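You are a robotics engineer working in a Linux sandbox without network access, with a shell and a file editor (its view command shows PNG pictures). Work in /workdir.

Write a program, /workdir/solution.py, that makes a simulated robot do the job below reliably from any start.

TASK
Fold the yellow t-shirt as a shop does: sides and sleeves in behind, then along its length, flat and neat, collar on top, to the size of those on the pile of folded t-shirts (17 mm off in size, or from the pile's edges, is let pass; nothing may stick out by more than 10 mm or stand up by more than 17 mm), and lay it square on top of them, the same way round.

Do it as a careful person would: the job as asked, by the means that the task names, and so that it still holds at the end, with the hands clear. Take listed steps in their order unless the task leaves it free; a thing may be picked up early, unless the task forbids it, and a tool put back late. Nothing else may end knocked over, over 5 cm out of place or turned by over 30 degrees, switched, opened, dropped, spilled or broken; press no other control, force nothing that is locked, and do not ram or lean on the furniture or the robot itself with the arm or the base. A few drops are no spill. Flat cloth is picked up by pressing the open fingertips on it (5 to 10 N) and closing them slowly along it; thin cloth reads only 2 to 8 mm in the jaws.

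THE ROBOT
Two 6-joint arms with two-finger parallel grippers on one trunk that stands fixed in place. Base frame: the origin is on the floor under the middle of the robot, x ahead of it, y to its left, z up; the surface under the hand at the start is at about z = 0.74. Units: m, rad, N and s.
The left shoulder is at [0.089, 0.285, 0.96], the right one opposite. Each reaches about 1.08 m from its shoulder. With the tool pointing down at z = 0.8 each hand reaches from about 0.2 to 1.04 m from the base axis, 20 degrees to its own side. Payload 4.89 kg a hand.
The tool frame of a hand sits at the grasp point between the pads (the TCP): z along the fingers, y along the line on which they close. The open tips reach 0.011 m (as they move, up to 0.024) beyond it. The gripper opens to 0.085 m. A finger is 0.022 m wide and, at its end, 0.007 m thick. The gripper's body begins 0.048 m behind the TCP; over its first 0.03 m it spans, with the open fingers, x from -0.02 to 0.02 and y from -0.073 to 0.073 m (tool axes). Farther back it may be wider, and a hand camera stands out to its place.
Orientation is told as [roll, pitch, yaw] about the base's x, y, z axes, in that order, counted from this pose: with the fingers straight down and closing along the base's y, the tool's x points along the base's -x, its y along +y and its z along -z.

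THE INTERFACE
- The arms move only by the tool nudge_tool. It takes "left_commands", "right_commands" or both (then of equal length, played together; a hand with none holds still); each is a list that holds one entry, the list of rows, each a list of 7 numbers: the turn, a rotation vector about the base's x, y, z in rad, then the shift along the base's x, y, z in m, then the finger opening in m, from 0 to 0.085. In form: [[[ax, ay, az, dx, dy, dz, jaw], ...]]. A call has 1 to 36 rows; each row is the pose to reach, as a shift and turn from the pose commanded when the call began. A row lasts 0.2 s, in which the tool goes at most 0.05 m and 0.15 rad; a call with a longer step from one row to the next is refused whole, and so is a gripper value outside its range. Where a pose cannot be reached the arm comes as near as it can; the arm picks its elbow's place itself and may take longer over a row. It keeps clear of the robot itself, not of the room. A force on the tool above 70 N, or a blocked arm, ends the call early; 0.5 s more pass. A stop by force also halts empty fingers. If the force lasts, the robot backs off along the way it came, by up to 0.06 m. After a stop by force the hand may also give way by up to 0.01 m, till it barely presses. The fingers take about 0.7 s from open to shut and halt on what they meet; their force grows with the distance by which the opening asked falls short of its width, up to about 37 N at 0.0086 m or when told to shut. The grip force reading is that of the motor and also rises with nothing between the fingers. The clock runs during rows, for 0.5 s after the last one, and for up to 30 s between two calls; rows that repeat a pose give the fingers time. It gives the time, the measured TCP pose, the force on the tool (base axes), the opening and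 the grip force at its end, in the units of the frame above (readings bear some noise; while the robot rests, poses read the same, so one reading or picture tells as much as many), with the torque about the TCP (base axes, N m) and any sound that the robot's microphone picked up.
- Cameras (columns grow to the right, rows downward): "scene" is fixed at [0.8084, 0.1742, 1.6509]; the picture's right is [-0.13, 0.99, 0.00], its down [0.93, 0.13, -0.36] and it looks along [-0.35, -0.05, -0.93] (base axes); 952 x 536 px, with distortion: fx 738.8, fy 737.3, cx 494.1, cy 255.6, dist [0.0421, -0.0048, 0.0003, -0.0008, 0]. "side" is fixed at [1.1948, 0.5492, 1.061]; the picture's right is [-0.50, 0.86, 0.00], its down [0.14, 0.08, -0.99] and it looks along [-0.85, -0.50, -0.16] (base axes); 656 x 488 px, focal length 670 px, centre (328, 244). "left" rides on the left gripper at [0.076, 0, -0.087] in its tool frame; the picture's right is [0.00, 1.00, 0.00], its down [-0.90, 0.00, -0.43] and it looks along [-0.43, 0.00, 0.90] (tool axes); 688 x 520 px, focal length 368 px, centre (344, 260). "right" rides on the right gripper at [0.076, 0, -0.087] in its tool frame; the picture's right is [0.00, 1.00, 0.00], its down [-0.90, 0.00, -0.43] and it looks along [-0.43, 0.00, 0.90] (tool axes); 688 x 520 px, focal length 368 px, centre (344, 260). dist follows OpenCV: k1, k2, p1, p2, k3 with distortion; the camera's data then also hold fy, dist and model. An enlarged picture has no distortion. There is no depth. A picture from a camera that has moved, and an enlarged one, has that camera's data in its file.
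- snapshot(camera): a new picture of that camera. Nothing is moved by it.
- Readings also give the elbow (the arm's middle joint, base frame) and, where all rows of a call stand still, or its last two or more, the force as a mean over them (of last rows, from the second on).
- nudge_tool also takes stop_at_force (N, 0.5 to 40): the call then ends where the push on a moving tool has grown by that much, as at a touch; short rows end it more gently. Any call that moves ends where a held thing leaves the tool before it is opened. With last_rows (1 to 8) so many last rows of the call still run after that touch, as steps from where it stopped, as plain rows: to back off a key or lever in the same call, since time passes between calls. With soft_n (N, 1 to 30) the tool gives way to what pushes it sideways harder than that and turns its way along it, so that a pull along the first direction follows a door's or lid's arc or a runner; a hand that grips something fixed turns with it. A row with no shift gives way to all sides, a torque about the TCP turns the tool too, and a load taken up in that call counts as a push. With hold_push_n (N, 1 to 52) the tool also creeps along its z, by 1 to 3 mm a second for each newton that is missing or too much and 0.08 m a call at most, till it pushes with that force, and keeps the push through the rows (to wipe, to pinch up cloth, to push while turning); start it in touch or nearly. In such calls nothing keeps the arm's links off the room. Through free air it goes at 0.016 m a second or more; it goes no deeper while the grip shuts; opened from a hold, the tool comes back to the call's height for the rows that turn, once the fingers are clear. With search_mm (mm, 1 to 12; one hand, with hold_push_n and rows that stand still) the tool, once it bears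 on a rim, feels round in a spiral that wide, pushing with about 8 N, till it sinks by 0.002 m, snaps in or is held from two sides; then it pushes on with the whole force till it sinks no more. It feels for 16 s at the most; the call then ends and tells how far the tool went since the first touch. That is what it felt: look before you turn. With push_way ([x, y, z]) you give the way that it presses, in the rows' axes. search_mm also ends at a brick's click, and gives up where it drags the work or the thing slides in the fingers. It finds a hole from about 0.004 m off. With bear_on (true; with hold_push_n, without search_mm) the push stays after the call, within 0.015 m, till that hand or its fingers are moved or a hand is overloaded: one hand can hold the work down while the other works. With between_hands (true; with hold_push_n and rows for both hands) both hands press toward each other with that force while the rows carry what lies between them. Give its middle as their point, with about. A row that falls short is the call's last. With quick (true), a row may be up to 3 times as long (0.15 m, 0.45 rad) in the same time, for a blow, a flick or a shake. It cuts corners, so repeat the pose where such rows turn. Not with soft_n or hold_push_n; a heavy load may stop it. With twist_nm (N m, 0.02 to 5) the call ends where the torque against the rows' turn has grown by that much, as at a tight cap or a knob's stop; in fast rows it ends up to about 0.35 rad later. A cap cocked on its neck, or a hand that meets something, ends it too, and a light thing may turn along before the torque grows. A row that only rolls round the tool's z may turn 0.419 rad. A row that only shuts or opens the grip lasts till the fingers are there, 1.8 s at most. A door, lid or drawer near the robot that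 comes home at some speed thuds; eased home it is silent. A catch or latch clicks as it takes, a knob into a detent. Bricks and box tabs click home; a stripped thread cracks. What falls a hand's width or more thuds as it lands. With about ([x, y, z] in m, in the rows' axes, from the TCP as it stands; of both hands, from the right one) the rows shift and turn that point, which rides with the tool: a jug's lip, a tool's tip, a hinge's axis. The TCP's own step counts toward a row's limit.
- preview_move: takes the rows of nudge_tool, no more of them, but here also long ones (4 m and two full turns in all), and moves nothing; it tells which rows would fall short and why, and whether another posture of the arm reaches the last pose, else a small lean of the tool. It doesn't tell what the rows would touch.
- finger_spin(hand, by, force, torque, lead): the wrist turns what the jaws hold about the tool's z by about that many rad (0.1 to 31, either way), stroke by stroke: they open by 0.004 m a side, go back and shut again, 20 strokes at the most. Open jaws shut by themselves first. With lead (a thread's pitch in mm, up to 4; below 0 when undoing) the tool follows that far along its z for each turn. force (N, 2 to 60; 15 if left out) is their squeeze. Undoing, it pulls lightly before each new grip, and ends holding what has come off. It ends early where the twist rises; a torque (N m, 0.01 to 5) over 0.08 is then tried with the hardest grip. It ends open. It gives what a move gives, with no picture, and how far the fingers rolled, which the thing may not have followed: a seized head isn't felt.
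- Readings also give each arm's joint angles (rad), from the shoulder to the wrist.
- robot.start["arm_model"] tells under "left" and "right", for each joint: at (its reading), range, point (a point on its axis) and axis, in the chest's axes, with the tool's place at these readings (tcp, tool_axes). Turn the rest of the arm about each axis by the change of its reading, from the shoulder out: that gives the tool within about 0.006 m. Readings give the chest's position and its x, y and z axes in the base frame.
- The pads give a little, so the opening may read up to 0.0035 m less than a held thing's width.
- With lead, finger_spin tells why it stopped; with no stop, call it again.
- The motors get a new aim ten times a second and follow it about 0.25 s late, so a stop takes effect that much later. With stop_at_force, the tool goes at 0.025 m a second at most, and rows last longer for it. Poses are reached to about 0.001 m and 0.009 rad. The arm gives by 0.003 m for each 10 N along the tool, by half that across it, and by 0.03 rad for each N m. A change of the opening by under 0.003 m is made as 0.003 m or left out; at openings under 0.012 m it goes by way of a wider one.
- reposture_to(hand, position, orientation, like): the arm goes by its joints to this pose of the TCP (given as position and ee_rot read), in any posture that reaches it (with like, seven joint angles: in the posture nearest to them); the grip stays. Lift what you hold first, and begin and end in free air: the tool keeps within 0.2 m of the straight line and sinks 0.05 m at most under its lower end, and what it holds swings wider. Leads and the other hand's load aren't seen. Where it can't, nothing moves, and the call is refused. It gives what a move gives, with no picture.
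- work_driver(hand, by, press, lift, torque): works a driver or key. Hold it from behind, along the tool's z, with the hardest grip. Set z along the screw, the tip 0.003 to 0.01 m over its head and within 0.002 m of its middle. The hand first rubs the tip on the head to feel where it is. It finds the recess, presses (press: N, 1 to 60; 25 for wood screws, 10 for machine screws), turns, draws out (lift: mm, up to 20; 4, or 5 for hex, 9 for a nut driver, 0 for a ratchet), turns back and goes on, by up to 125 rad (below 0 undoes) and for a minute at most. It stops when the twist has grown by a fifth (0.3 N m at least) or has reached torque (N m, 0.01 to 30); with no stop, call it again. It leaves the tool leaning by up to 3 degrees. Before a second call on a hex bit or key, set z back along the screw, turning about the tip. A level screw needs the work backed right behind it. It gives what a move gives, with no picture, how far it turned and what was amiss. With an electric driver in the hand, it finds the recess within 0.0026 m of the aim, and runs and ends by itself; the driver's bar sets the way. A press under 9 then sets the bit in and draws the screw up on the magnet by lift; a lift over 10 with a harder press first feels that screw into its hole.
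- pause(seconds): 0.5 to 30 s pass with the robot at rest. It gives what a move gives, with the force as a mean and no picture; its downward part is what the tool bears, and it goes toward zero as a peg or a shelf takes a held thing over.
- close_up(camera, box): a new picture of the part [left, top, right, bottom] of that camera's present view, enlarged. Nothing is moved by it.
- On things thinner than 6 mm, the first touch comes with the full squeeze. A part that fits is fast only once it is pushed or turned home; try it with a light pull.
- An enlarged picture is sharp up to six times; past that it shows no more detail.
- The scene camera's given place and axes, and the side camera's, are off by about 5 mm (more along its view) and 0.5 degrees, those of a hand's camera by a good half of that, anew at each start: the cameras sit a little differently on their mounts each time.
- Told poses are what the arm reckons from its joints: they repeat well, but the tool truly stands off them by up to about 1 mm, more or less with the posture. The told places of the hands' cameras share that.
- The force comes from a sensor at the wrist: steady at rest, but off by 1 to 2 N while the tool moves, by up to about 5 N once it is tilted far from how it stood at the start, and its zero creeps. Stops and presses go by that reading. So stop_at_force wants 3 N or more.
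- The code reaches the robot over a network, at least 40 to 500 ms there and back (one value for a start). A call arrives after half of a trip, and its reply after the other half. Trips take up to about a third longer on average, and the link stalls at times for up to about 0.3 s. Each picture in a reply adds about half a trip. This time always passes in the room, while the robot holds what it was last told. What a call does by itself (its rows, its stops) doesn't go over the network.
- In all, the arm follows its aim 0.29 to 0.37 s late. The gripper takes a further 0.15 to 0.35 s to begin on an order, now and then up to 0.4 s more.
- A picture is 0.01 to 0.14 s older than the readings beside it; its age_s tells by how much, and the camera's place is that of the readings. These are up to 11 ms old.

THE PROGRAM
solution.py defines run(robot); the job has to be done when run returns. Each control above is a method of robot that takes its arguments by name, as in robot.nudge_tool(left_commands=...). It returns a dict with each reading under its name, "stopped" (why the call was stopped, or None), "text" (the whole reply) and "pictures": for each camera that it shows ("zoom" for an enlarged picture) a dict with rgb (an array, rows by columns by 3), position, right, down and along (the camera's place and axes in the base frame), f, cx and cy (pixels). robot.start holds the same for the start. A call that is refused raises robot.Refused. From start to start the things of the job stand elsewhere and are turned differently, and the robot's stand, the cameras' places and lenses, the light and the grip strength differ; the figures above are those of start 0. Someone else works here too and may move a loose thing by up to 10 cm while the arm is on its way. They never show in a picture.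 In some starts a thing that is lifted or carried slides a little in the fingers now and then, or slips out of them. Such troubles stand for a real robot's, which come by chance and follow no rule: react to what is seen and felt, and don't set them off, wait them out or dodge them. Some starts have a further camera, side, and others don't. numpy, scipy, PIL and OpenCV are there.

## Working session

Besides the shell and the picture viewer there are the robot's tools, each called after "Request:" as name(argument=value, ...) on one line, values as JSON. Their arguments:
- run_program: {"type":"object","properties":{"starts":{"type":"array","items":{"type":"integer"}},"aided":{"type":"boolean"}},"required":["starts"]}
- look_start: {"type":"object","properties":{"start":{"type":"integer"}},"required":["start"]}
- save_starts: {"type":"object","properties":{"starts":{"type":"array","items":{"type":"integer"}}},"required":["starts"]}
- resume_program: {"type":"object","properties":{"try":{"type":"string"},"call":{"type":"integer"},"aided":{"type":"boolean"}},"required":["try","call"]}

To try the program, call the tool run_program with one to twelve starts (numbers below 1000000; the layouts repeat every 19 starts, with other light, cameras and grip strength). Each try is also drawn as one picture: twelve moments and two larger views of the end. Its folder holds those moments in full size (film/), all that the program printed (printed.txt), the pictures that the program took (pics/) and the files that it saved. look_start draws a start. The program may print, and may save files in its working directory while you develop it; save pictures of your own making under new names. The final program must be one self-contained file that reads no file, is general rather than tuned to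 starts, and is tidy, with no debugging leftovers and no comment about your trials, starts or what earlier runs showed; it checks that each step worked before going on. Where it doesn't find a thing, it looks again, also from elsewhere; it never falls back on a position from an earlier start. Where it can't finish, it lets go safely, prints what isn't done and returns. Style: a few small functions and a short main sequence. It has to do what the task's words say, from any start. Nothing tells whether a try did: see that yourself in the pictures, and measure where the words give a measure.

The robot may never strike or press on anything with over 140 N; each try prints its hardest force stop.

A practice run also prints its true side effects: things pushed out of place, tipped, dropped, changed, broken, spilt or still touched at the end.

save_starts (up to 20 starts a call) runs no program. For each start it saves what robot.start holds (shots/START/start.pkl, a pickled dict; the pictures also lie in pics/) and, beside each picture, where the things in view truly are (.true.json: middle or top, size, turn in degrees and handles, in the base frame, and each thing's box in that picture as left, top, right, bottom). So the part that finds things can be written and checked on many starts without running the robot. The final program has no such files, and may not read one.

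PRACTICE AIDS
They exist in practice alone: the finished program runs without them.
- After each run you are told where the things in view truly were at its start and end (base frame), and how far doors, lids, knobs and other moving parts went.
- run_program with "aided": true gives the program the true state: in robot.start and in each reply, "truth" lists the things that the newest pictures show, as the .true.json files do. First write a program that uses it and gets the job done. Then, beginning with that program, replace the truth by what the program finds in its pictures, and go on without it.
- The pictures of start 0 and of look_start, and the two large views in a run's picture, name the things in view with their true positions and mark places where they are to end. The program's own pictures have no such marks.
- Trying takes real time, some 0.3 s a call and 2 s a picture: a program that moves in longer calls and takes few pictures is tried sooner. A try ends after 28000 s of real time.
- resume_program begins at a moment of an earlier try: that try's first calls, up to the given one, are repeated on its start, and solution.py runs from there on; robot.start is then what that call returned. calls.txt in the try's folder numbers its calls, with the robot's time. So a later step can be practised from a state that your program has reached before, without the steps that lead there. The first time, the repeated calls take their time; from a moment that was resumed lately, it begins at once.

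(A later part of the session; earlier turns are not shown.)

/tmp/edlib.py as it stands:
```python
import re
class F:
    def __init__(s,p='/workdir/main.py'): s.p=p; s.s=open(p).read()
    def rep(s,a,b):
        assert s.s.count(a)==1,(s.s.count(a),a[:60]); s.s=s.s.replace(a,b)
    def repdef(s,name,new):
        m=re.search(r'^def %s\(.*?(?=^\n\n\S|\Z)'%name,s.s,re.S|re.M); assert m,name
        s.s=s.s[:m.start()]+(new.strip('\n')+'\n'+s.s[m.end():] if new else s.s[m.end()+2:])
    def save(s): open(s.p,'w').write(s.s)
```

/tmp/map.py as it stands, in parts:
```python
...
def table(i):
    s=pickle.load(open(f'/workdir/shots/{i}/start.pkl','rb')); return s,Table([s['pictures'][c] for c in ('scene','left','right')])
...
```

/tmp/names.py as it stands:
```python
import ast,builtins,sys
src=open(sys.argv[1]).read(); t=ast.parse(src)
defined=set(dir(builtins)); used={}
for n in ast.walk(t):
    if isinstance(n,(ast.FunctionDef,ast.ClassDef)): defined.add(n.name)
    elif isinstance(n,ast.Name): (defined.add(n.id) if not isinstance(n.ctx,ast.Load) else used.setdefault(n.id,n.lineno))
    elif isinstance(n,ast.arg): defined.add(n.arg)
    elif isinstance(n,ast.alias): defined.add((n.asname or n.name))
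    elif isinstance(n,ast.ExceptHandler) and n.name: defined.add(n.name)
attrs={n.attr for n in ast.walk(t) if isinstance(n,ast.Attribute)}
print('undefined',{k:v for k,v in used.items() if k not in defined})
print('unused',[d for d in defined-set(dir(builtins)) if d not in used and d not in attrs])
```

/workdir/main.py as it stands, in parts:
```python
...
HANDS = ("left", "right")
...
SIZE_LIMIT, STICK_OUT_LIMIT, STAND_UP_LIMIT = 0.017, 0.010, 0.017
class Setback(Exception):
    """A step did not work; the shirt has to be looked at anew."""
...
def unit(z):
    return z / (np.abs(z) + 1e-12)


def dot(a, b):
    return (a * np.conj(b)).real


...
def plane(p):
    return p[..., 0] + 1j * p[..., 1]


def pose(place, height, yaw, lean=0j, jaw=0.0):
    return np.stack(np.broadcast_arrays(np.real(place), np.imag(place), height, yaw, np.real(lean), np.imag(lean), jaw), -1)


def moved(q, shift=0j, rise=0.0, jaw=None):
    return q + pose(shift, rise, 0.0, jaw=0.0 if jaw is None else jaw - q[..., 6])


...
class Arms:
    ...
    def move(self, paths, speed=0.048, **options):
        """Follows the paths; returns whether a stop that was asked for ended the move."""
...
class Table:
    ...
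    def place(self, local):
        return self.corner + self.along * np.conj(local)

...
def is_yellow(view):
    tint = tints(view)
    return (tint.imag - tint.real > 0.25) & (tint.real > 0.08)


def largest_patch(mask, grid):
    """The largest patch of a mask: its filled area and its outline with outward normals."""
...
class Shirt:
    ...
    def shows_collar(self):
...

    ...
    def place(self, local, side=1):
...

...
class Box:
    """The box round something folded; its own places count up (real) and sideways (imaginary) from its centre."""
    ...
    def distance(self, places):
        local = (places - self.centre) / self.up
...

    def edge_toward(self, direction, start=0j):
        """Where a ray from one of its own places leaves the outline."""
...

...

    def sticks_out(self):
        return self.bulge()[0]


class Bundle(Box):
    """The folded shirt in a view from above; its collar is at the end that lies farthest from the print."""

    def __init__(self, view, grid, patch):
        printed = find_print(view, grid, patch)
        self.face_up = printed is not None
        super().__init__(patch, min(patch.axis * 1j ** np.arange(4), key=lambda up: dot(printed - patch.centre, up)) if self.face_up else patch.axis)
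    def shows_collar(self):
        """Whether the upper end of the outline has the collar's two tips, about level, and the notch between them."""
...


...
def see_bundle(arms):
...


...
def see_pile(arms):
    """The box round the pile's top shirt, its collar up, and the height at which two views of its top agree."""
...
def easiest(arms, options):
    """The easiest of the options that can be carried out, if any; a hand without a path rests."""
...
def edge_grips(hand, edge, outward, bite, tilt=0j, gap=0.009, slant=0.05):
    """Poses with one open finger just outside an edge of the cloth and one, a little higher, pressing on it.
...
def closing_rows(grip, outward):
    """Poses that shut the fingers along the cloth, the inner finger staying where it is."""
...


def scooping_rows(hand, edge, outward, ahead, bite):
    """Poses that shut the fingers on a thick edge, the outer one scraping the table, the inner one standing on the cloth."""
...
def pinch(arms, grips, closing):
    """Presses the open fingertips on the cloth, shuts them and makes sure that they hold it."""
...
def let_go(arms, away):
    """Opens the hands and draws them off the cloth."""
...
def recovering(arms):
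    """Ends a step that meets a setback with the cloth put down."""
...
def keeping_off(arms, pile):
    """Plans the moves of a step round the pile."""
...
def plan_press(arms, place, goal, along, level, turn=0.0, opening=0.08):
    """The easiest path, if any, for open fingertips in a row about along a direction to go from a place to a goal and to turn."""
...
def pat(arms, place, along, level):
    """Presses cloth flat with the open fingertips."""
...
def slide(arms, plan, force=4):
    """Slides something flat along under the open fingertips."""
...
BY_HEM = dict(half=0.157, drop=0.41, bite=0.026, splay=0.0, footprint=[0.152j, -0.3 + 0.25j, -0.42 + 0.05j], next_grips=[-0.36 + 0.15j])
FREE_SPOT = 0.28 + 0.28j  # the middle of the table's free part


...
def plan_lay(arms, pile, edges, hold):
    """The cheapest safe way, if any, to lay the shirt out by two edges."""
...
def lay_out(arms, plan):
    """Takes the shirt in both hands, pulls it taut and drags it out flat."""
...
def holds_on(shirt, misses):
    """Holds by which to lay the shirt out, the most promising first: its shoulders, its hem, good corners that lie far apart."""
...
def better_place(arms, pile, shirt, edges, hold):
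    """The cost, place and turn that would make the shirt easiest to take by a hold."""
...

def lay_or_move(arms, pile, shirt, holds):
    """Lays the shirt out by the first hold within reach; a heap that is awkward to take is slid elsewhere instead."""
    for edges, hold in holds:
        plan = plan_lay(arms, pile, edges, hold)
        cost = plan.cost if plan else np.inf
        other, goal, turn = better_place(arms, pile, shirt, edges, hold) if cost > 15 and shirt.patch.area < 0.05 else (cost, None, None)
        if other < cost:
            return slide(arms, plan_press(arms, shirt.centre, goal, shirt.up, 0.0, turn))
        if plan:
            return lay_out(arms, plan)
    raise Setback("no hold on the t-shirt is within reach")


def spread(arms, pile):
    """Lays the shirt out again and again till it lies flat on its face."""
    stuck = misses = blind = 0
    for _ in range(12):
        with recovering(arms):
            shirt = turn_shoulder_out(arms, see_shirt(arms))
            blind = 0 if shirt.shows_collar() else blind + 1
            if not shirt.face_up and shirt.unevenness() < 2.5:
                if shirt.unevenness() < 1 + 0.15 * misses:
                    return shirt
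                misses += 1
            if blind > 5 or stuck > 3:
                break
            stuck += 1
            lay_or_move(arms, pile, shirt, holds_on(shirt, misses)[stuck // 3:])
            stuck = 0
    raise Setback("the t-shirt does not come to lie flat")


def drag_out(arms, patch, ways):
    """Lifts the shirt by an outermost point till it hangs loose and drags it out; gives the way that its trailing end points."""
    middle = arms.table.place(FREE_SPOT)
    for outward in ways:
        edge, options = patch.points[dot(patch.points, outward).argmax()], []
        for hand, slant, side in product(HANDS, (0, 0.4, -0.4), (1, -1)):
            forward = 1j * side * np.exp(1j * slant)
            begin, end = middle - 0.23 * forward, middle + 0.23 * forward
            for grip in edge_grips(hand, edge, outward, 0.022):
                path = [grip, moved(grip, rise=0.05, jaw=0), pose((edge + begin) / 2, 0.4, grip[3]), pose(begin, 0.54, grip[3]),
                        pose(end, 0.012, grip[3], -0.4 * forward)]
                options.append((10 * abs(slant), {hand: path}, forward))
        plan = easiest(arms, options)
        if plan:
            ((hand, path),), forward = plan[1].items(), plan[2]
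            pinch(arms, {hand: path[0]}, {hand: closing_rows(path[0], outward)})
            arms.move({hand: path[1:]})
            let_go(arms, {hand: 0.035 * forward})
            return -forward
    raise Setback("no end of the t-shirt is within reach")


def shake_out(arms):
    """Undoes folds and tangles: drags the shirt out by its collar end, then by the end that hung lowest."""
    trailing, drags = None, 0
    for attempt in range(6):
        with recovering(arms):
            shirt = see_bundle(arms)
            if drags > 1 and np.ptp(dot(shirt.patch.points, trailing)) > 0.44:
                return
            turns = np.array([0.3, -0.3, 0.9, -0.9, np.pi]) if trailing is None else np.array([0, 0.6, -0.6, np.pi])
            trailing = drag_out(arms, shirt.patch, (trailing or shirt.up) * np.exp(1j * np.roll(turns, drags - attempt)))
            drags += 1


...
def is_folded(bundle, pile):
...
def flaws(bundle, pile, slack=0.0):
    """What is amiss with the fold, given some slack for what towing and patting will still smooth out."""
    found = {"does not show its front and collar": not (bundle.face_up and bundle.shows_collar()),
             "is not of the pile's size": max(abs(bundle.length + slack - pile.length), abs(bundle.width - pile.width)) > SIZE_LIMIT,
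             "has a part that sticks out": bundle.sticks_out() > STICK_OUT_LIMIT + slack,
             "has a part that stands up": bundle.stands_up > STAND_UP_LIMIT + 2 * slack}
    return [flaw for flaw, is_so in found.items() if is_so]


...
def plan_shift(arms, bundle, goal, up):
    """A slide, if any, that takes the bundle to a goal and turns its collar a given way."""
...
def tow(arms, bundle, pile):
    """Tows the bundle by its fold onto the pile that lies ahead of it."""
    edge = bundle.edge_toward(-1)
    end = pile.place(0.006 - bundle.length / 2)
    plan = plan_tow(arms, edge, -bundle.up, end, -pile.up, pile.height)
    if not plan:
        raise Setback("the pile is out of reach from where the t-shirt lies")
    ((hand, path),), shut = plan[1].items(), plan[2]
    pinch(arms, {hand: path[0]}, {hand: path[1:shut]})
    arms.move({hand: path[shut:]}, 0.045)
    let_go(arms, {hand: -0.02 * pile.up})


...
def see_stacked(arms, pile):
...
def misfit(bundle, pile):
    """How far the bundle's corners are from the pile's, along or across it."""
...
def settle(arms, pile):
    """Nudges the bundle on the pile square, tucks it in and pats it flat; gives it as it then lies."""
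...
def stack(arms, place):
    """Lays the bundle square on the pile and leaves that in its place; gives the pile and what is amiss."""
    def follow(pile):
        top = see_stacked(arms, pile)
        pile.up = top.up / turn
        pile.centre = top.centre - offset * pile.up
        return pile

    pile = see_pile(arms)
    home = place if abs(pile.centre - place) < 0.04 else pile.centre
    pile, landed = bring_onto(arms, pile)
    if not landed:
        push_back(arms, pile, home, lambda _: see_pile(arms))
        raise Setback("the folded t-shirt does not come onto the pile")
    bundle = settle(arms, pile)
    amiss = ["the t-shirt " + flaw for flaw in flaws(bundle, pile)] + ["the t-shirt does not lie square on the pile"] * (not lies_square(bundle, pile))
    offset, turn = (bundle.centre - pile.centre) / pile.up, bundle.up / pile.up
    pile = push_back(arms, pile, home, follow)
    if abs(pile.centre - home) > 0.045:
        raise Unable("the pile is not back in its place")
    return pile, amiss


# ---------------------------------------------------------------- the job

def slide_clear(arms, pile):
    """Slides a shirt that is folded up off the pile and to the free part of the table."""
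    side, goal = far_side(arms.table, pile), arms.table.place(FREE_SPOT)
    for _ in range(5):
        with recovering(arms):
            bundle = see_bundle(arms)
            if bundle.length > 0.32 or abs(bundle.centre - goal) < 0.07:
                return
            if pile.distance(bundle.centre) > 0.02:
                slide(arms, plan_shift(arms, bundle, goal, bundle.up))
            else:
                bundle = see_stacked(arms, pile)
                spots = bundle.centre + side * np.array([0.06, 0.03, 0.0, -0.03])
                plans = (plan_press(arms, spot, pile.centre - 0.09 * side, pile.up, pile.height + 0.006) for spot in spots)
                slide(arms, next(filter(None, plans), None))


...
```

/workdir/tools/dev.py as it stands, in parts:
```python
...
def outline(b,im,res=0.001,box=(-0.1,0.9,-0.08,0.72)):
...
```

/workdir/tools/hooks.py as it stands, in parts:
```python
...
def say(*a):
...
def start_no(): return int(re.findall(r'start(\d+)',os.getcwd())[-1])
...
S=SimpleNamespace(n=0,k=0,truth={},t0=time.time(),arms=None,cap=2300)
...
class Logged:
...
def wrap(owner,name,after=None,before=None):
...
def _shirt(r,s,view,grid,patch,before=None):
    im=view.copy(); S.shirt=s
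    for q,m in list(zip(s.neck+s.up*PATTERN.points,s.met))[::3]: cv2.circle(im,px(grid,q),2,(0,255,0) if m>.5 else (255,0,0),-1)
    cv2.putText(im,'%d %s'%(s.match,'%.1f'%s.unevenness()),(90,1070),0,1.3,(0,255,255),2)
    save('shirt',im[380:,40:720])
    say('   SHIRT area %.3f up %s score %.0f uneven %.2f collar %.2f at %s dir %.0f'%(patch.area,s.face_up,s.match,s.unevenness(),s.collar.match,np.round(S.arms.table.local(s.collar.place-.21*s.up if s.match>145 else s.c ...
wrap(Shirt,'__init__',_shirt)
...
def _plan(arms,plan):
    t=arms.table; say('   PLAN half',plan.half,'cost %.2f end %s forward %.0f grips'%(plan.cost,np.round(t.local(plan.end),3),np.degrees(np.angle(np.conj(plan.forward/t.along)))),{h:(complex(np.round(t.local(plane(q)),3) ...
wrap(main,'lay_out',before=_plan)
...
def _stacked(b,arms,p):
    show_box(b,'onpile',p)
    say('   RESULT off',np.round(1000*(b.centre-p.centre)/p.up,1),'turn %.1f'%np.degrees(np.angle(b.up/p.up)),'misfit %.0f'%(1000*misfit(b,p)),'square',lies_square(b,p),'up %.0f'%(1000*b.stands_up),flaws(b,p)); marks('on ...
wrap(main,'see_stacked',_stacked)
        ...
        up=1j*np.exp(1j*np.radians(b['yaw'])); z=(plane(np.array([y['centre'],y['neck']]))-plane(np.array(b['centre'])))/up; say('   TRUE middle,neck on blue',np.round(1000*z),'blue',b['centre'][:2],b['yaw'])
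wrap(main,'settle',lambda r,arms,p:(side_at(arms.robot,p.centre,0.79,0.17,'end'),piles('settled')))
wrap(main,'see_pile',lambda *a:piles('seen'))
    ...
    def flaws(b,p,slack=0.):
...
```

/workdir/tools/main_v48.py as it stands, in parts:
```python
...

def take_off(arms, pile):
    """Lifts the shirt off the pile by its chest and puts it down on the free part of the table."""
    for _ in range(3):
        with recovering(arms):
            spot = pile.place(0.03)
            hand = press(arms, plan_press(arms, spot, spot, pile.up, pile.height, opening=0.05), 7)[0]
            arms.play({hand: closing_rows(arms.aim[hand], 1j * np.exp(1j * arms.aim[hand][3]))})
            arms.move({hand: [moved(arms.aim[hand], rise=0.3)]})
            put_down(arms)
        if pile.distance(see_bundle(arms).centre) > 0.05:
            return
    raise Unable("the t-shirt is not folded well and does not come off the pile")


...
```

```bash
cd /workdir; cp main.py tools/main_v53.py; cat > /tmp/ed3.py <<'E'
import sys,re; sys.path.insert(0,'/tmp')
from edlib import F
f=F()
m=re.search(r'    def bulge\(self\):.*?(?=\n\nclass Bundle)',f.s,re.S)
f.s=f.s[:m.start()]+'''    def sticks_out(self):
        """How far anything stands out from the run of the sides, which may taper a little, or of the lower end."""
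        found = []
        for way, half in ((1j, self.length / 2), (-1j, self.length / 2), (-1, self.width / 2)):
            seen = self.outline / way
            run = seen[(seen.real > 0) & (np.abs(seen.imag) < 0.75 * half)]
            found.append(min((seen.real - taper * seen.imag).max() - np.percentile(np.r_[run.real - taper * run.imag, 0], 35)
                             for taper in np.linspace(-0.05, 0.05, 5)))
        return max(found)
'''+f.s[m.end():]
f.repdef('tuck_in',''); f.repdef('misfit','')
f.repdef('settle','''
def pat_flat(arms, pile):
    """Pats the bundle on the pile flat, first along its fold and then where it is highest; gives it as it then lies."""
    spot, along = pile.place(0.026 - pile.length / 2), 1j * pile.up
    for step in range(6):
        with recovering(arms):
            pat(arms, spot, along, pile.height + 0.006)
        bundle = see_stacked(arms, pile)
        if bundle.stands_up < 0.007 + 0.001 * step:
            break
        peak = (bundle.peak - bundle.centre) / bundle.up
        spot, along = bundle.place(complex(np.clip(peak.real, -0.09, 0.075), np.clip(peak.imag, -0.07, 0.07))), pile.up
    return bundle
''')
f.rep("bundle = settle(arms, pile)","bundle = pat_flat(arms, pile)")
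f.rep("end = pile.place(0.006 - bundle.length / 2)","end = pile.place(0.008 - bundle.length / 2)")
f.rep('''    found = {"does not show its front and collar": not (bundle.face_up and bundle.shows_collar()),
             "is not of the pile's size": max(abs(bundle.length + slack - pile.length), abs(bundle.width - pile.width)) > SIZE_LIMIT,
''','''    off_size = bundle.length + slack - pile.length, bundle.width - pile.width, np.ptp(bundle.outline.imag) - 0.002 - pile.width
    found = {"does not show its front and collar": not (bundle.face_up and bundle.shows_collar()),
             "is not of the pile's size": np.abs(off_size).max() > SIZE_LIMIT,
''')
# spreading
f.repdef('lay_or_move','''
def lay_or_move(arms, pile, shirt, holds):
    """Lays the shirt out by the first hold within reach, if there is one; a heap that is awkward to take is slid elsewhere."""
    for edges, hold in holds:
        plan = plan_lay(arms, pile, edges, hold)
        cost = plan.cost if plan else np.inf
        other, goal, turn = better_place(arms, pile, shirt, edges, hold) if cost > 15 and shirt.patch.area < 0.05 else (cost, None, None)
        if other < cost:
            slide(arms, plan_press(arms, shirt.centre, goal, shirt.up, 0.0, turn))
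            return True
        if plan:
            lay_out(arms, plan)
            return True
    return False
''')
f.rep('''            if blind > 5 or stuck > 3:
                break
            stuck += 1
            lay_or_move(arms, pile, shirt, holds_on(shirt, misses)[stuck // 3:])
            stuck = 0
''','''            stuck += 1
            if blind > 5 or stuck > 4 or not lay_or_move(arms, pile, shirt, holds_on(shirt, misses)[stuck // 3:]):
                break
            stuck = 0
''')
f.repdef('drag_out',''); f.repdef('shake_out',''); f.repdef('slide_clear','')
f.rep("FREE_SPOT = 0.28 + 0.28j  # the middle of the table's free part\n","")
f.rep('''# ---------------------------------------------------------------- the job

''','''# ---------------------------------------------------------------- beginning anew

FREE_SPOT = 0.28 + 0.28j  # the middle of the table's free part


def plan_drag(arms, pinches):
    """The easiest way, if any, to lift the shirt by one of some pinches (hand, poses) till it hangs loose and to drag it out."""
    middle, options = arms.table.place(FREE_SPOT), []
    for (hand, closing), slant, side in product(pinches, (0, 0.4, -0.4), (1, -1)):
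        forward, shut = 1j * side * np.exp(1j * slant), closing[-1]
        begin, end = middle - 0.23 * forward, middle + 0.23 * forward
        path = [moved(shut, rise=0.05), pose(0.7 * plane(shut) + 0.3 * begin, 0.36, shut[3]), pose(begin, 0.54, shut[3]),
                pose(end, 0.012, shut[3], -0.4 * forward)]
        options.append((10 * abs(slant), {hand: closing + path}, len(closing)))
    return easiest(arms, options)


def drag_out(arms, plans):
    """Carries out the first of some plans that there is; gives the way in which the end that hung lowest then points."""
    plan = next(filter(None, plans), None)
    if not plan:
        raise Setback("no end of the t-shirt is within reach")
    ((hand, path),), shut = plan[1].items(), plan[2]
    forward = unit(plane(path[-1] - path[-2]))
    pinch(arms, {hand: path[0]}, {hand: path[1:shut]})
    arms.move({hand: path[shut:]})
    let_go(arms, {hand: 0.035 * forward})
    return -forward


def take_off(arms, pile):
    """Takes the shirt off the pile by its fold, if it lies there, reaching a little deeper after each miss."""
    for level in pile.height + np.array([0.012, 0.009, 0.006, 0.004, 0.002]):
        with recovering(arms):
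            if pile.distance(see_bundle(arms).centre):
                return
            bundle = see_stacked(arms, pile)
            pinches = [(hand, [moved(q, rise=level) for q in scooping_rows(hand, bundle.edge_toward(-1), -bundle.up, ahead, 0.026)])
                       for hand, ahead in product(HANDS, (1j * bundle.up, -1j * bundle.up))]
            drag_out(arms, [plan_drag(arms, pinches)])


def end_pinches(patch, outward):
    """Pinches (hand, poses) on the outermost point of a patch."""
    edge = patch.points[dot(patch.points, outward).argmax()]
    return [(hand, [grip, *closing_rows(grip, outward)]) for hand in HANDS for grip in edge_grips(hand, edge, outward, 0.022)]


def shake_out(arms, pile):
    """Undoes folds and tangles: drags the shirt out by its collar end, then by the end that hung lowest."""
    trailing, drags = None, 0
    for attempt in range(6):
        with recovering(arms):
            shirt = see_bundle(arms)
            if drags > 1 and shirt.patch.area > 0.045:
                return
            if not attempt and is_folded(shirt, pile) and pile.distance(shirt.patch.points).min() > 0.01:
                slide(arms, plan_shift(arms, shirt, arms.table.place(FREE_SPOT), shirt.up))
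                shirt = see_bundle(arms)
            ways = trailing * np.exp([0, 0.6j, -0.6j, np.pi * 1j]) if trailing else shirt.up * np.exp([0.3j, -0.3j, 0.9j, -0.9j, np.pi * 1j])
            trailing = drag_out(arms, (plan_drag(arms, end_pinches(shirt.patch, way)) for way in np.roll(ways, drags - attempt)))
            drags += 1


# ---------------------------------------------------------------- the job

''')
f.rep('''                slide_clear(arms, pile)
                with keeping_off(arms, pile):
                    shake_out(arms)
''','''                take_off(arms, pile)
                with keeping_off(arms, pile):
                    shake_out(arms, pile)
''')
f.save()
h=F('/workdir/tools/hooks.py')
h.s=re.sub(r"wrap\(main,'tuck_in'.*\n","",h.s)
h.rep("wrap(main,'settle',","wrap(main,'pat_flat',")
h.rep("'misfit %.0f'%(1000*misfit(b,p)),","'extent %.0f'%(1000*np.ptp(b.outline.imag)),")
h.s+='''
def go_and_take_off(robot,cap=2400):
    """dev: the job, then the shirt is taken off the pile again"""
    S.cap=cap; wrap(main,'stack',lambda r,*a:setattr(S,'stacked',r[0]))
    try:
        main.run(Logged(robot))
        if hasattr(S,'stacked'):
            say('   TAKEOFF'); take_off(S.arms,S.stacked); see_pile(S.arms)
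    except (Capped,Unable,Setback) as e: say('   END',repr(e))
'''
h.save()
E
python3 /tmp/ed3.py; python3 /tmp/names.py main.py; cat > /tmp/so.py <<'E'
import sys,glob; sys.path[:0]=['/workdir']
import cv2,numpy as np,importlib.util
from main import *
sp=importlib.util.spec_from_file_location('old','/workdir/tools/main_v53.py'); old=importlib.util.module_from_spec(sp); sp.loader.exec_module(old)
out=[]
for d in sorted(glob.glob('/workdir/runs/049_*')+glob.glob('/workdir/runs/05[123]_*')):
    row=[]
    for kind in ('bundle','onpile'):
        fs=sorted(glob.glob(d+f'/raw*_{kind}.jpg'))
        if not fs: continue
        im=cv2.imread(fs[0])[...,::-1].copy(); g=np.add.outer(np.arange(1,-1,-1/250),1j*np.arange(1,-1,-1/250))*.16
        p=largest_patch(is_yellow(im),g); b=Box(p,1+0j); o=old.Box(p,1+0j)
        row.append('%s %.0fx%.0f ext %.0f out %.0f>%.0f'%(kind[0],1000*b.length,1000*b.width,1000*np.ptp(b.outline.imag),1000*o.sticks_out(),1000*b.sticks_out()))
    if row: print(d[-12:],' | '.join(row))
E
python3 /tmp/so.py
```

```text
undefined {}
unused ['_']
/049_start82 b 219x192 ext 200 out 6>5 | o 222x197 ext 207 out 7>6
/049_start83 b 217x190 ext 195 out 4>2 | o 221x190 ext 199 out 5>3
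/049_start85 b 221x197 ext 206 out 8>3 | o 218x194 ext 205 out 9>5
/049_start94 b 214x190 ext 196 out 7>3 | o 217x191 ext 197 out 4>4
051_start100 b 202x210 ext 224 out 13>9
051_start103 b 223x202 ext 210 out 10>7
051_start104 b 232x177 ext 180 out 15>13
051_start106 b 218x170 ext 177 out 5>5
051_start108 b 220x196 ext 201 out 5>3 | o 218x193 ext 204 out 11>8
051_start109 b 223x178 ext 183 out 4>3 | o 223x178 ext 182 out 4>3
051_start110 b 230x188 ext 191 out 4>1 | o 228x186 ext 192 out 6>5
051_start111 b 232x188 ext 197 out 8>5 | o 234x186 ext 204 out 14>10
051_start112 b 233x180 ext 185 out 5>2 | o 234x181 ext 189 out 5>2
051_start113 b 225x198 ext 205 out 6>3
/051_start95 b 232x187 ext 193 out 6>6 | o 236x189 ext 201 out 8>5
/051_start97 b 208x182 ext 187 out 4>3 | o 214x180 ext 194 out 9>5
052_start106 b 242x174 ext 181 out 7>7
052_start111 b 238x196 ext 198 out 3>2 | o 241x191 ext 199 out 8>5
052_start119 b 217x184 ext 189 out 6>3 | o 222x182 ext 189 out 5>3
052_start132 b 229x179 ext 184 out 4>4 | o 241x180 ext 185 out 3>3
053_start135 b 234x186 ext 192 out 5>5
053_start141 b 230x185 ext 200 out 11>8
053_start142 b 234x182 ext 188 out 3>3 | o 234x181 ext 191 out 7>4
053_start144 b 229x177 ext 179 out 4>3 | o 236x177 ext 194 out 13>7
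```

```bash
cd /workdir; python3 - <<'E'
import sys; sys.path.insert(0,'/tmp')
from edlib import F
h=F('/workdir/tools/hooks.py')
h.rep("take_off(S.arms,S.stacked); see_pile(S.arms)","take_off(S.arms,S.stacked); p=see_pile(S.arms)\n            if start_no()%2:\n                with keeping_off(S.arms,p): shake_out(S.arms,p)")
h.rep("S.cap=cap; wrap(main,'stack',lambda r,*a:setattr(S,'stacked',r[0]))","S.cap=cap; st=main.stack; fl=main.flaws\n    def stack(*a): S.stacked=st(*a)[0]; return S.stacked,[]\n    def flaws(b,p,slack=0.):\n        r=fl(b,p,slack); slack and r and say('   WOULD REDO',r); return [] if slack else r\n    main.stack,main.flaws=stack,flaws")
h.save()
E
cat > solution.py <<'E'
import sys; sys.path.insert(0,'/workdir/tools')
from hooks import *
def run(robot):
    go_and_take_off(robot,cap=2700)
E
(python3 tools/mock3.py 135 > /tmp/m1.txt 2>&1 & python3 tools/mock3.py 8 >/tmp/m2.txt 2>&1; wait); for d in 135 8; do grep -v "^\[\|   K \|PILES\|MARKS\|RELIEF\|TRUE" /tmp/runs/999_start$d/log.txt | sed -n '/STACKED/,$p' | cut -c1-120 | head -12; done; grep -A12 Traceback /tmp/m?.txt
```

```text
   STACKED []
   TAKEOFF
   BOX lined 0.262 x 0.197 out 3 extent [-0.135 -0.104  0.105] top 0.813 local (0.65+0.164j)
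   BOX onpile 0.240 x 0.180 out 2 extent [-0.121 -0.096  0.097] top 0.813 local (0.648+0.157j)
   RESULT off (4+5j) turn 0.0 extent 193 square True up 0 []
   PINCH {'left': ((0.615+0.049j), 'lean 0.18')}
   DRAGGED trailing -90
   BOX lined 0.262 x 0.197 out 3 extent [-0.135 -0.104  0.105] top 0.813 local (0.65+0.164j)
   BOX onpile 0.240 x 0.180 out 2 extent [-0.121 -0.096  0.097] top 0.813 local (0.648+0.157j)
   RESULT off (4+5j) turn 0.0 extent 193 square True up 0 []
   PINCH {'left': ((0.615+0.049j), 'lean 0.18')}
   DRAGGED trailing -90
   STACKED []
   TAKEOFF
   BOX lined 0.268 x 0.202 out 2 extent [-0.135 -0.109  0.107] top 0.813 local (0.715+0.28j)
   BOX onpile 0.244 x 0.184 out 1 extent [-0.123 -0.098  0.098] top 0.813 local (0.699+0.277j)
   RESULT off (1.8+5j) turn 0.0 extent 196 square True up 0 []
   PINCH {'right': ((0.721+0.165j), 'lean 0.38')}
   DRAGGED trailing -90
   BOX lined 0.268 x 0.202 out 2 extent [-0.135 -0.109  0.107] top 0.813 local (0.715+0.28j)
   BOX onpile 0.244 x 0.184 out 1 extent [-0.123 -0.098  0.098] top 0.813 local (0.699+0.277j)
   RESULT off (1.8+5j) turn 0.0 extent 196 square True up 0 []
   PINCH {'right': ((0.721+0.165j), 'lean 0.38')}
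   DRAGGED trailing -90
```

Request:
run_program(starts=[139,140,145,134], aided=true)

```text
start 139: the program ran to its end; ended at 510 s after 277 calls; force stops 0; side effects: none; picture: runs/054_start139/film.png
truly, at the start (base frame, m): yellow t-shirt middle [0.577, -0.101, 0.766], its own corners (two of the hem, then the upper outer ends) [[0.577, -0.12, 0.741], [0.62, -0.069, 0.741], [0.646, -0.036, 0.745], [0.531, -0.189, 0.741]], the middle of its top edge [0.685, -0.062, 0.741], 24% lying open
truly, at the end (base frame, m): yellow t-shirt middle [0.519, -0.211, 0.758], its own corners (two of the hem, then the upper outer ends) [[0.494, -0.077, 0.753], [0.493, -0.141, 0.761], [0.478, -0.372, 0.761], [0.583, -0.339, 0.771]], the middle of its top edge [0.516, -0.279, 0.742], 36% lying open

start 140: the program ran to its end; ended at 434 s after 269 calls; force stops 0; side effects: none; picture: runs/054_start140/film.png
truly, at the start (base frame, m): yellow t-shirt middle [0.575, -0.216, 0.766], its own corners (two of the hem, then the upper outer ends) [[0.563, -0.231, 0.741], [0.629, -0.218, 0.741], [0.67, -0.21, 0.745], [0.484, -0.254, 0.741]], the middle of its top edge [0.684, -0.255, 0.741], 24% lying open
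truly, at the end (base frame, m): yellow t-shirt middle [0.522, -0.204, 0.757], its own corners (two of the hem, then the upper outer ends) [[0.491, -0.234, 0.741], [0.454, -0.24, 0.742], [0.475, -0.297, 0.741], [0.563, -0.227, 0.741]], the middle of its top edge [0.515, -0.29, 0.742], 32% lying open; folded blue t-shirt middle [0.92, -0.326, 0.771], turned -161.0 degrees; folded green t-shirt middle [0.929, -0.333, 0.75], turned -164.0 degrees; needle case middle [1.155, -0.29, 0.768], turned 0.0 degrees; cotton reel middle [1.144, -0.205, 0.758], turned 0.0 degrees

start 145: the program ran to its end; ended at 562 s after 275 calls; force stops 0; side effects: none; picture: runs/054_start145/film.png
truly, at the start (base frame, m): yellow t-shirt middle [0.781, 0.021, 0.766], its own corners (two of the hem, then the upper outer ends) [[0.784, 0.002, 0.741], [0.815, 0.061, 0.741], [0.835, 0.099, 0.745], [0.753, -0.074, 0.741]], the middle of its top edge [0.878, 0.081, 0.741], 24% lying open
truly, at the end (base frame, m): yellow t-shirt middle [0.731, -0.119, 0.755], its own corners (two of the hem, then the upper outer ends) [[0.783, -0.119, 0.742], [0.728, 0.126, 0.749], [0.76, -0.161, 0.741], [0.734, -0.271, 0.741]], the middle of its top edge [0.708, -0.261, 0.742], 39% lying open

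start 134: the program ran to its end; ended at 402 s after 206 calls; force stops 0; side effects: none; picture: runs/054_start134/film.png
truly, at the start (base frame, m): yellow t-shirt middle [0.739, 0.079, 0.766], its own corners (two of the hem, then the upper outer ends) [[0.742, 0.06, 0.741], [0.776, 0.118, 0.741], [0.797, 0.155, 0.745], [0.707, -0.015, 0.741]], the middle of its top edge [0.839, 0.135, 0.741], 24% lying open; folded blue t-shirt middle [0.946, 0.327, 0.771], turned -128.0 degrees; folded green t-shirt middle [0.961, 0.325, 0.75], turned -131.0 degrees
truly, at the end (base frame, m): yellow t-shirt middle [0.705, 0.091, 0.763], its own corners (two of the hem, then the upper outer ends) [[0.713, 0.042, 0.747], [0.629, 0.045, 0.742], [0.696, 0.021, 0.741], [0.679, 0.04, 0.764]], the middle of its top edge [0.711, 0.004, 0.742], 24% lying open; folded blue t-shirt middle [0.941, 0.321, 0.771], turned -126.0 degrees; folded green t-shirt middle [0.955, 0.32, 0.75], turned -127.0 degrees; cotton reel middle [1.06, 0.487, 0.758], turned 45.0 degrees; plastic bobbin middle [1.013, 0.539, 0.746], turned 45.0 degrees; needle case middle [1.128, 0.435, 0.768], turned 45.0 degrees; cotton reel middle [1.101, 0.528, 0.758], turned 45.0 degrees; plastic bobbin middle [1.052, 0.578, 0.746], turned 45.0 degrees
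```

```bash
cd /workdir; for s in 139 140 145 134; do echo == $s; grep -v "^\[\|   K \|PILES\|MARKS\|RELIEF\|TRUE\|PINCH\|WHY\|NO OPT\|PREVIEW\|BOX lined\|   PILE \|^begin\|TABLE\|DEPOT" runs/054_start$s/log.txt | sed "s/grips.*//; s/extent \[.*top/top/; s/ at (.*//; s/ local.*//; s/end (.*//" | cut -c4-100 | tr '\n' ';' | sed 's/SHIRT area/S/g; s/PLAN half/P/g; s/score//g; s/uneven/u/g; s/collar/c/g; s/up False/dn/g; s/up True/UP/g; s/  */ /g'; echo; done
```

```text
== 139
S 0.035 dn 99 u 13.77 c 0.58;P 0.24 cost 0.17 ;S 0.109 dn 248 u 5.97 c 0.83;P 0.18 cost 0.26 ;S 0.143 UP 332 u 1.02 c 0.91;P 0.18 cost 2.28 ;S 0.142 dn 340 u 0.46 c 0.91;FOLD cost 1.1 {'l': 0.07, 'r': 0.41};S 0.110 dn 236 u 3.04 c 0.88;FOLD cost 1.8 {'r': 0.18, 'l': 0.6};S 0.075 dn 114 u 6.51 c 0.75;BOX strip 0.438 x 0.182 out 6 top 0.783;FOLD cost 4.0 {'l': 0.35, 'r': -0.05};BOX bundle 0.219 x 0.186 out 4 top 0.784;SLIDE [0.21+0.25j 0.58+0.5j ] 1.54 4 {'right': 'lean 0.00'};SLIDE [0.58+0.49j 0.76+0.49j] 0.02 4 {'right': 'lean 0.12'};TOW from (270-3j) turn -0.9;BOX onpile 0.221 x 0.188 out 6 top 0.820;RESULT off (-1.3+4.5j) turn 5.2 extent 195 square True up 9 [];BOX onpile 0.221 x 0.189 out 6 top 0.817;RESULT off (-1.1+3.5j) turn 4.9 extent 197 square True up 9 [];BOX onpile 0.219 x 0.187 out 7 top 0.815;RESULT off (-0.8+2.3j) turn 5.7 extent 198 square True up 9 [];STACKED [];TAKEOFF;BOX onpile 0.219 x 0.187 out 7 top 0.815;RESULT off (-0.9+2.4j) turn 5.7 extent 198 square True up 9 [];DRAGGED trailing -90;SLIDE [0.29+0.13j 0.28+0.27j] -0.0 4 {'right': 'lean 0.00'};DRAGGED trailing -90;DRAGGED trailing -90;
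== 140
S 0.036 dn 95 u 13.77 c 0.59;P 0.24 cost 0.92 ;S 0.105 UP 228 u 7.09 c 0.74;P 0.18 cost 2.70 ;S 0.140 dn 255 u 0.47 c 0.72;FOLD cost 4.4 {'r': 0.12, 'l': 0.42};S 0.109 dn 159 u 3.13 c 0.53;FOLD cost 0.0 {'r': 0.15};S 0.081 dn 107 u 5.92 c 0.62;FOLD cost 0.0 {'r': 0.53};S 0.076 dn 116 u 6.36 c 0.56;BOX strip 0.431 x 0.187 out 6 top 0.773;FOLD cost 6.4 {'l': -0.05, 'r': -0.05};BOX bundle 0.229 x 0.193 out 2 top 0.777;SLIDE [0.15+0.3j 0.48+0.52j] 1.85 4 {'right': 'lean 0.00'};SLIDE [0.67+0.29j 0.64+0.2j ] 0.0 16 {'right': 'lean 0.00'};PRINT Setback: stopped in row 3 (right hand): the held thing left the tool; the commanded pose is;SLIDE [0.67+0.28j 0.64+0.19j] 0.0 16 {'right': 'lean 0.00'};SLIDE [0.48+0.52j 0.75+0.46j] 0.0 4 {'right': 'lean 0.09'};TOW from (308-6j) turn -0.9;BOX onpile 0.230 x 0.188 out 4 top 0.816;RESULT off (-3-2.7j) turn 2.2 extent 194 square True up 12 [];BOX onpile 0.229 x 0.188 out 4 top 0.814;RESULT off (-3.3-2.6j) turn 2.0 extent 194 square True up 10 [];BOX onpile 0.229 x 0.188 out 3 top 0.810;RESULT off (-3.3-2.5j) turn 2.2 extent 194 square True up 6 [];SHOVEL [0.6 +0.04j 0.64+0.15j];BOX onpile 0.227 x 0.189 out 4 top 0.809;RESULT off (-11.5-0.9j) turn 3.4 extent 195 square True up 6 [];STACKED [];TAKEOFF;BOX onpile 0.227 x 0.189 out 4 top 0.809;RESULT off (-3.2-3j) turn 2.0 extent 195 square True up 8 [];DRAGGED trailing -90;
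== 145
S 0.035 dn 102 u 13.77 c 0.55;P 0.24 cost 0.06 ;S 0.097 UP 192 u 7.47 c 0.64;P 0.18 cost 10.08 ;S 0.135 dn 239 u 1.63 c 0.60;SHOVEL [0.36+0.36j 0.43+0.43j];S 0.138 dn 301 u 0.36 c 0.79;FOLD cost 0.6 {'l': -0.07, 'r': 0.6};S 0.106 dn 203 u 3.37 c 0.61;FOLD cost 3.0 {'r': 0.28, 'l': 0.6};S 0.076 dn 107 u 6.44 c 0.70;BOX strip 0.427 x 0.186 out 4 top 0.775;FOLD cost 2.7 {'l': 0.6, 'r': 0.83};BOX bundle 0.228 x 0.183 out 4 top 0.778;SLIDE [0.14+0.2j 0.4 +0.48j] 2.39 4 {'right': 'lean 0.26'};SLIDE [0.66+0.18j 0.29+0.2j ] 0.0 16 {'left': 'lean 0.03'};TOW from (302-7j) turn -1.9;BOX onpile 0.227 x 0.180 out 3 top 0.817;RESULT off (-1.6-1.2j) turn -4.4 extent 192 square True up 12 [];BOX onpile 0.227 x 0.181 out 4 top 0.813;RESULT off (-1.5-1.5j) turn -4.4 extent 193 square True up 9 [];BOX onpile 0.227 x 0.182 out 4 top 0.813;RESULT off (-1.6-1j) turn -4.2 extent 194 square True up 9 [];BOX onpile 0.227 x 0.182 out 4 top 0.812;RESULT off (-1.7-1.1j) turn -4.1 extent 194 square True up 8 [];SHOVEL [0.17+0.21j 0.55+0.19j];BOX onpile 0.229 x 0.185 out 3 top 0.812;RESULT off (-26.5-0.9j) turn -1.2 extent 196 square False up 8 [];SHOVEL [0.63+0.01j 0.64+0.04j];BOX onpile 0.230 x 0.185 out 3 top 0.812;RESULT off (-6.2+0.7j) turn -3.0 extent 195 square True up 8 [];STACKED [];TAKEOFF;BOX onpile 0.229 x 0.184 out 3 top 0.812;RESULT off (-1.9-1.1j) turn -4.2 extent 195 square True up 8 [];DRAGGED trailing -90;DRAGGED trailing -90;DRAGGED trailing 90;
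== 134
S 0.035 dn 102 u 13.77 c 0.53;P 0.24 cost 0.05 ;S 0.111 UP 253 u 6.50 c 0.87;P 0.18 cost 5.56 ;S 0.142 dn 322 u 0.38 c 0.85;FOLD cost 0.8 {'l': 0.15, 'r': 0.6};S 0.111 dn 214 u 2.93 c 0.87;FOLD cost 1.6 {'r': 0.36, 'l': 0.58};S 0.076 dn 111 u 6.43 c 0.68;BOX strip 0.435 x 0.184 out 3 top 0.785;FOLD cost 0.2 {'l': 0.6, 'r': 0.66};BOX bundle 0.223 x 0.187 out 1 top 0.779;SLIDE [0.17+0.18j 0.4 +0.53j] 2.42 4 {'right': 'lean 0.19'};SLIDE [0.7 +0.19j 0.34+0.24j] 0.0 16 {'left': 'lean 0.00'};TOW from (303-7j) turn -1.4;BOX onpile 0.223 x 0.186 out 1 top 0.818;RESULT off (-3.1+2.4j) turn 0.4 extent 190 square True up 8 [];BOX onpile 0.224 x 0.186 out 2 top 0.811;RESULT off (-3.1+2.5j) turn 0.3 extent 190 square True up 6 [];SHOVEL [0.23+0.25j 0.59+0.2j ];BOX onpile 0.224 x 0.188 out 3 top 0.811;RESULT off (-3.6-1.5j) turn 1.9 extent 192 square True up 5 [];STACKED [];TAKEOFF;BOX onpile 0.223 x 0.188 out 2 top 0.811;RESULT off (-3.2+2.6j) turn 0.4 extent 191 square True up 6 [];DRAGGED trailing -90;
```

```bash
cd /workdir; cat tools/last.py; python3 tools/last.py 054 139 140 145 134
```

```text
import sys,glob,cv2,numpy as np
# last.py RUN ST... : strip, bundle, last onpile, side end
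run=sys.argv[1]; rows=[]
for st in sys.argv[2:]:
    d=f'runs/{run}_start{st}'; row=[]
    for pat in ('raw*_strip.jpg','raw*_bundle.jpg','raw*_onpile.jpg','top*_vend.png'):
        f=sorted(glob.glob(f'{d}/{pat}'),key=lambda x:int(x.split('/')[-1][3:].split('_')[0]))
        im=cv2.resize(cv2.imread(f[-1]),(400 if 'vend' not in pat else 533,400),interpolation=cv2.INTER_AREA) if f else np.zeros((400,400 if 'vend' not in pat else 533,3),np.uint8)
        cv2.putText(im,st,(5,20),0,.6,(0,0,255),2); row.append(im)
    rows.append(np.hstack(row))
cv2.imwrite('viz/a.jpg',np.vstack(rows))
```

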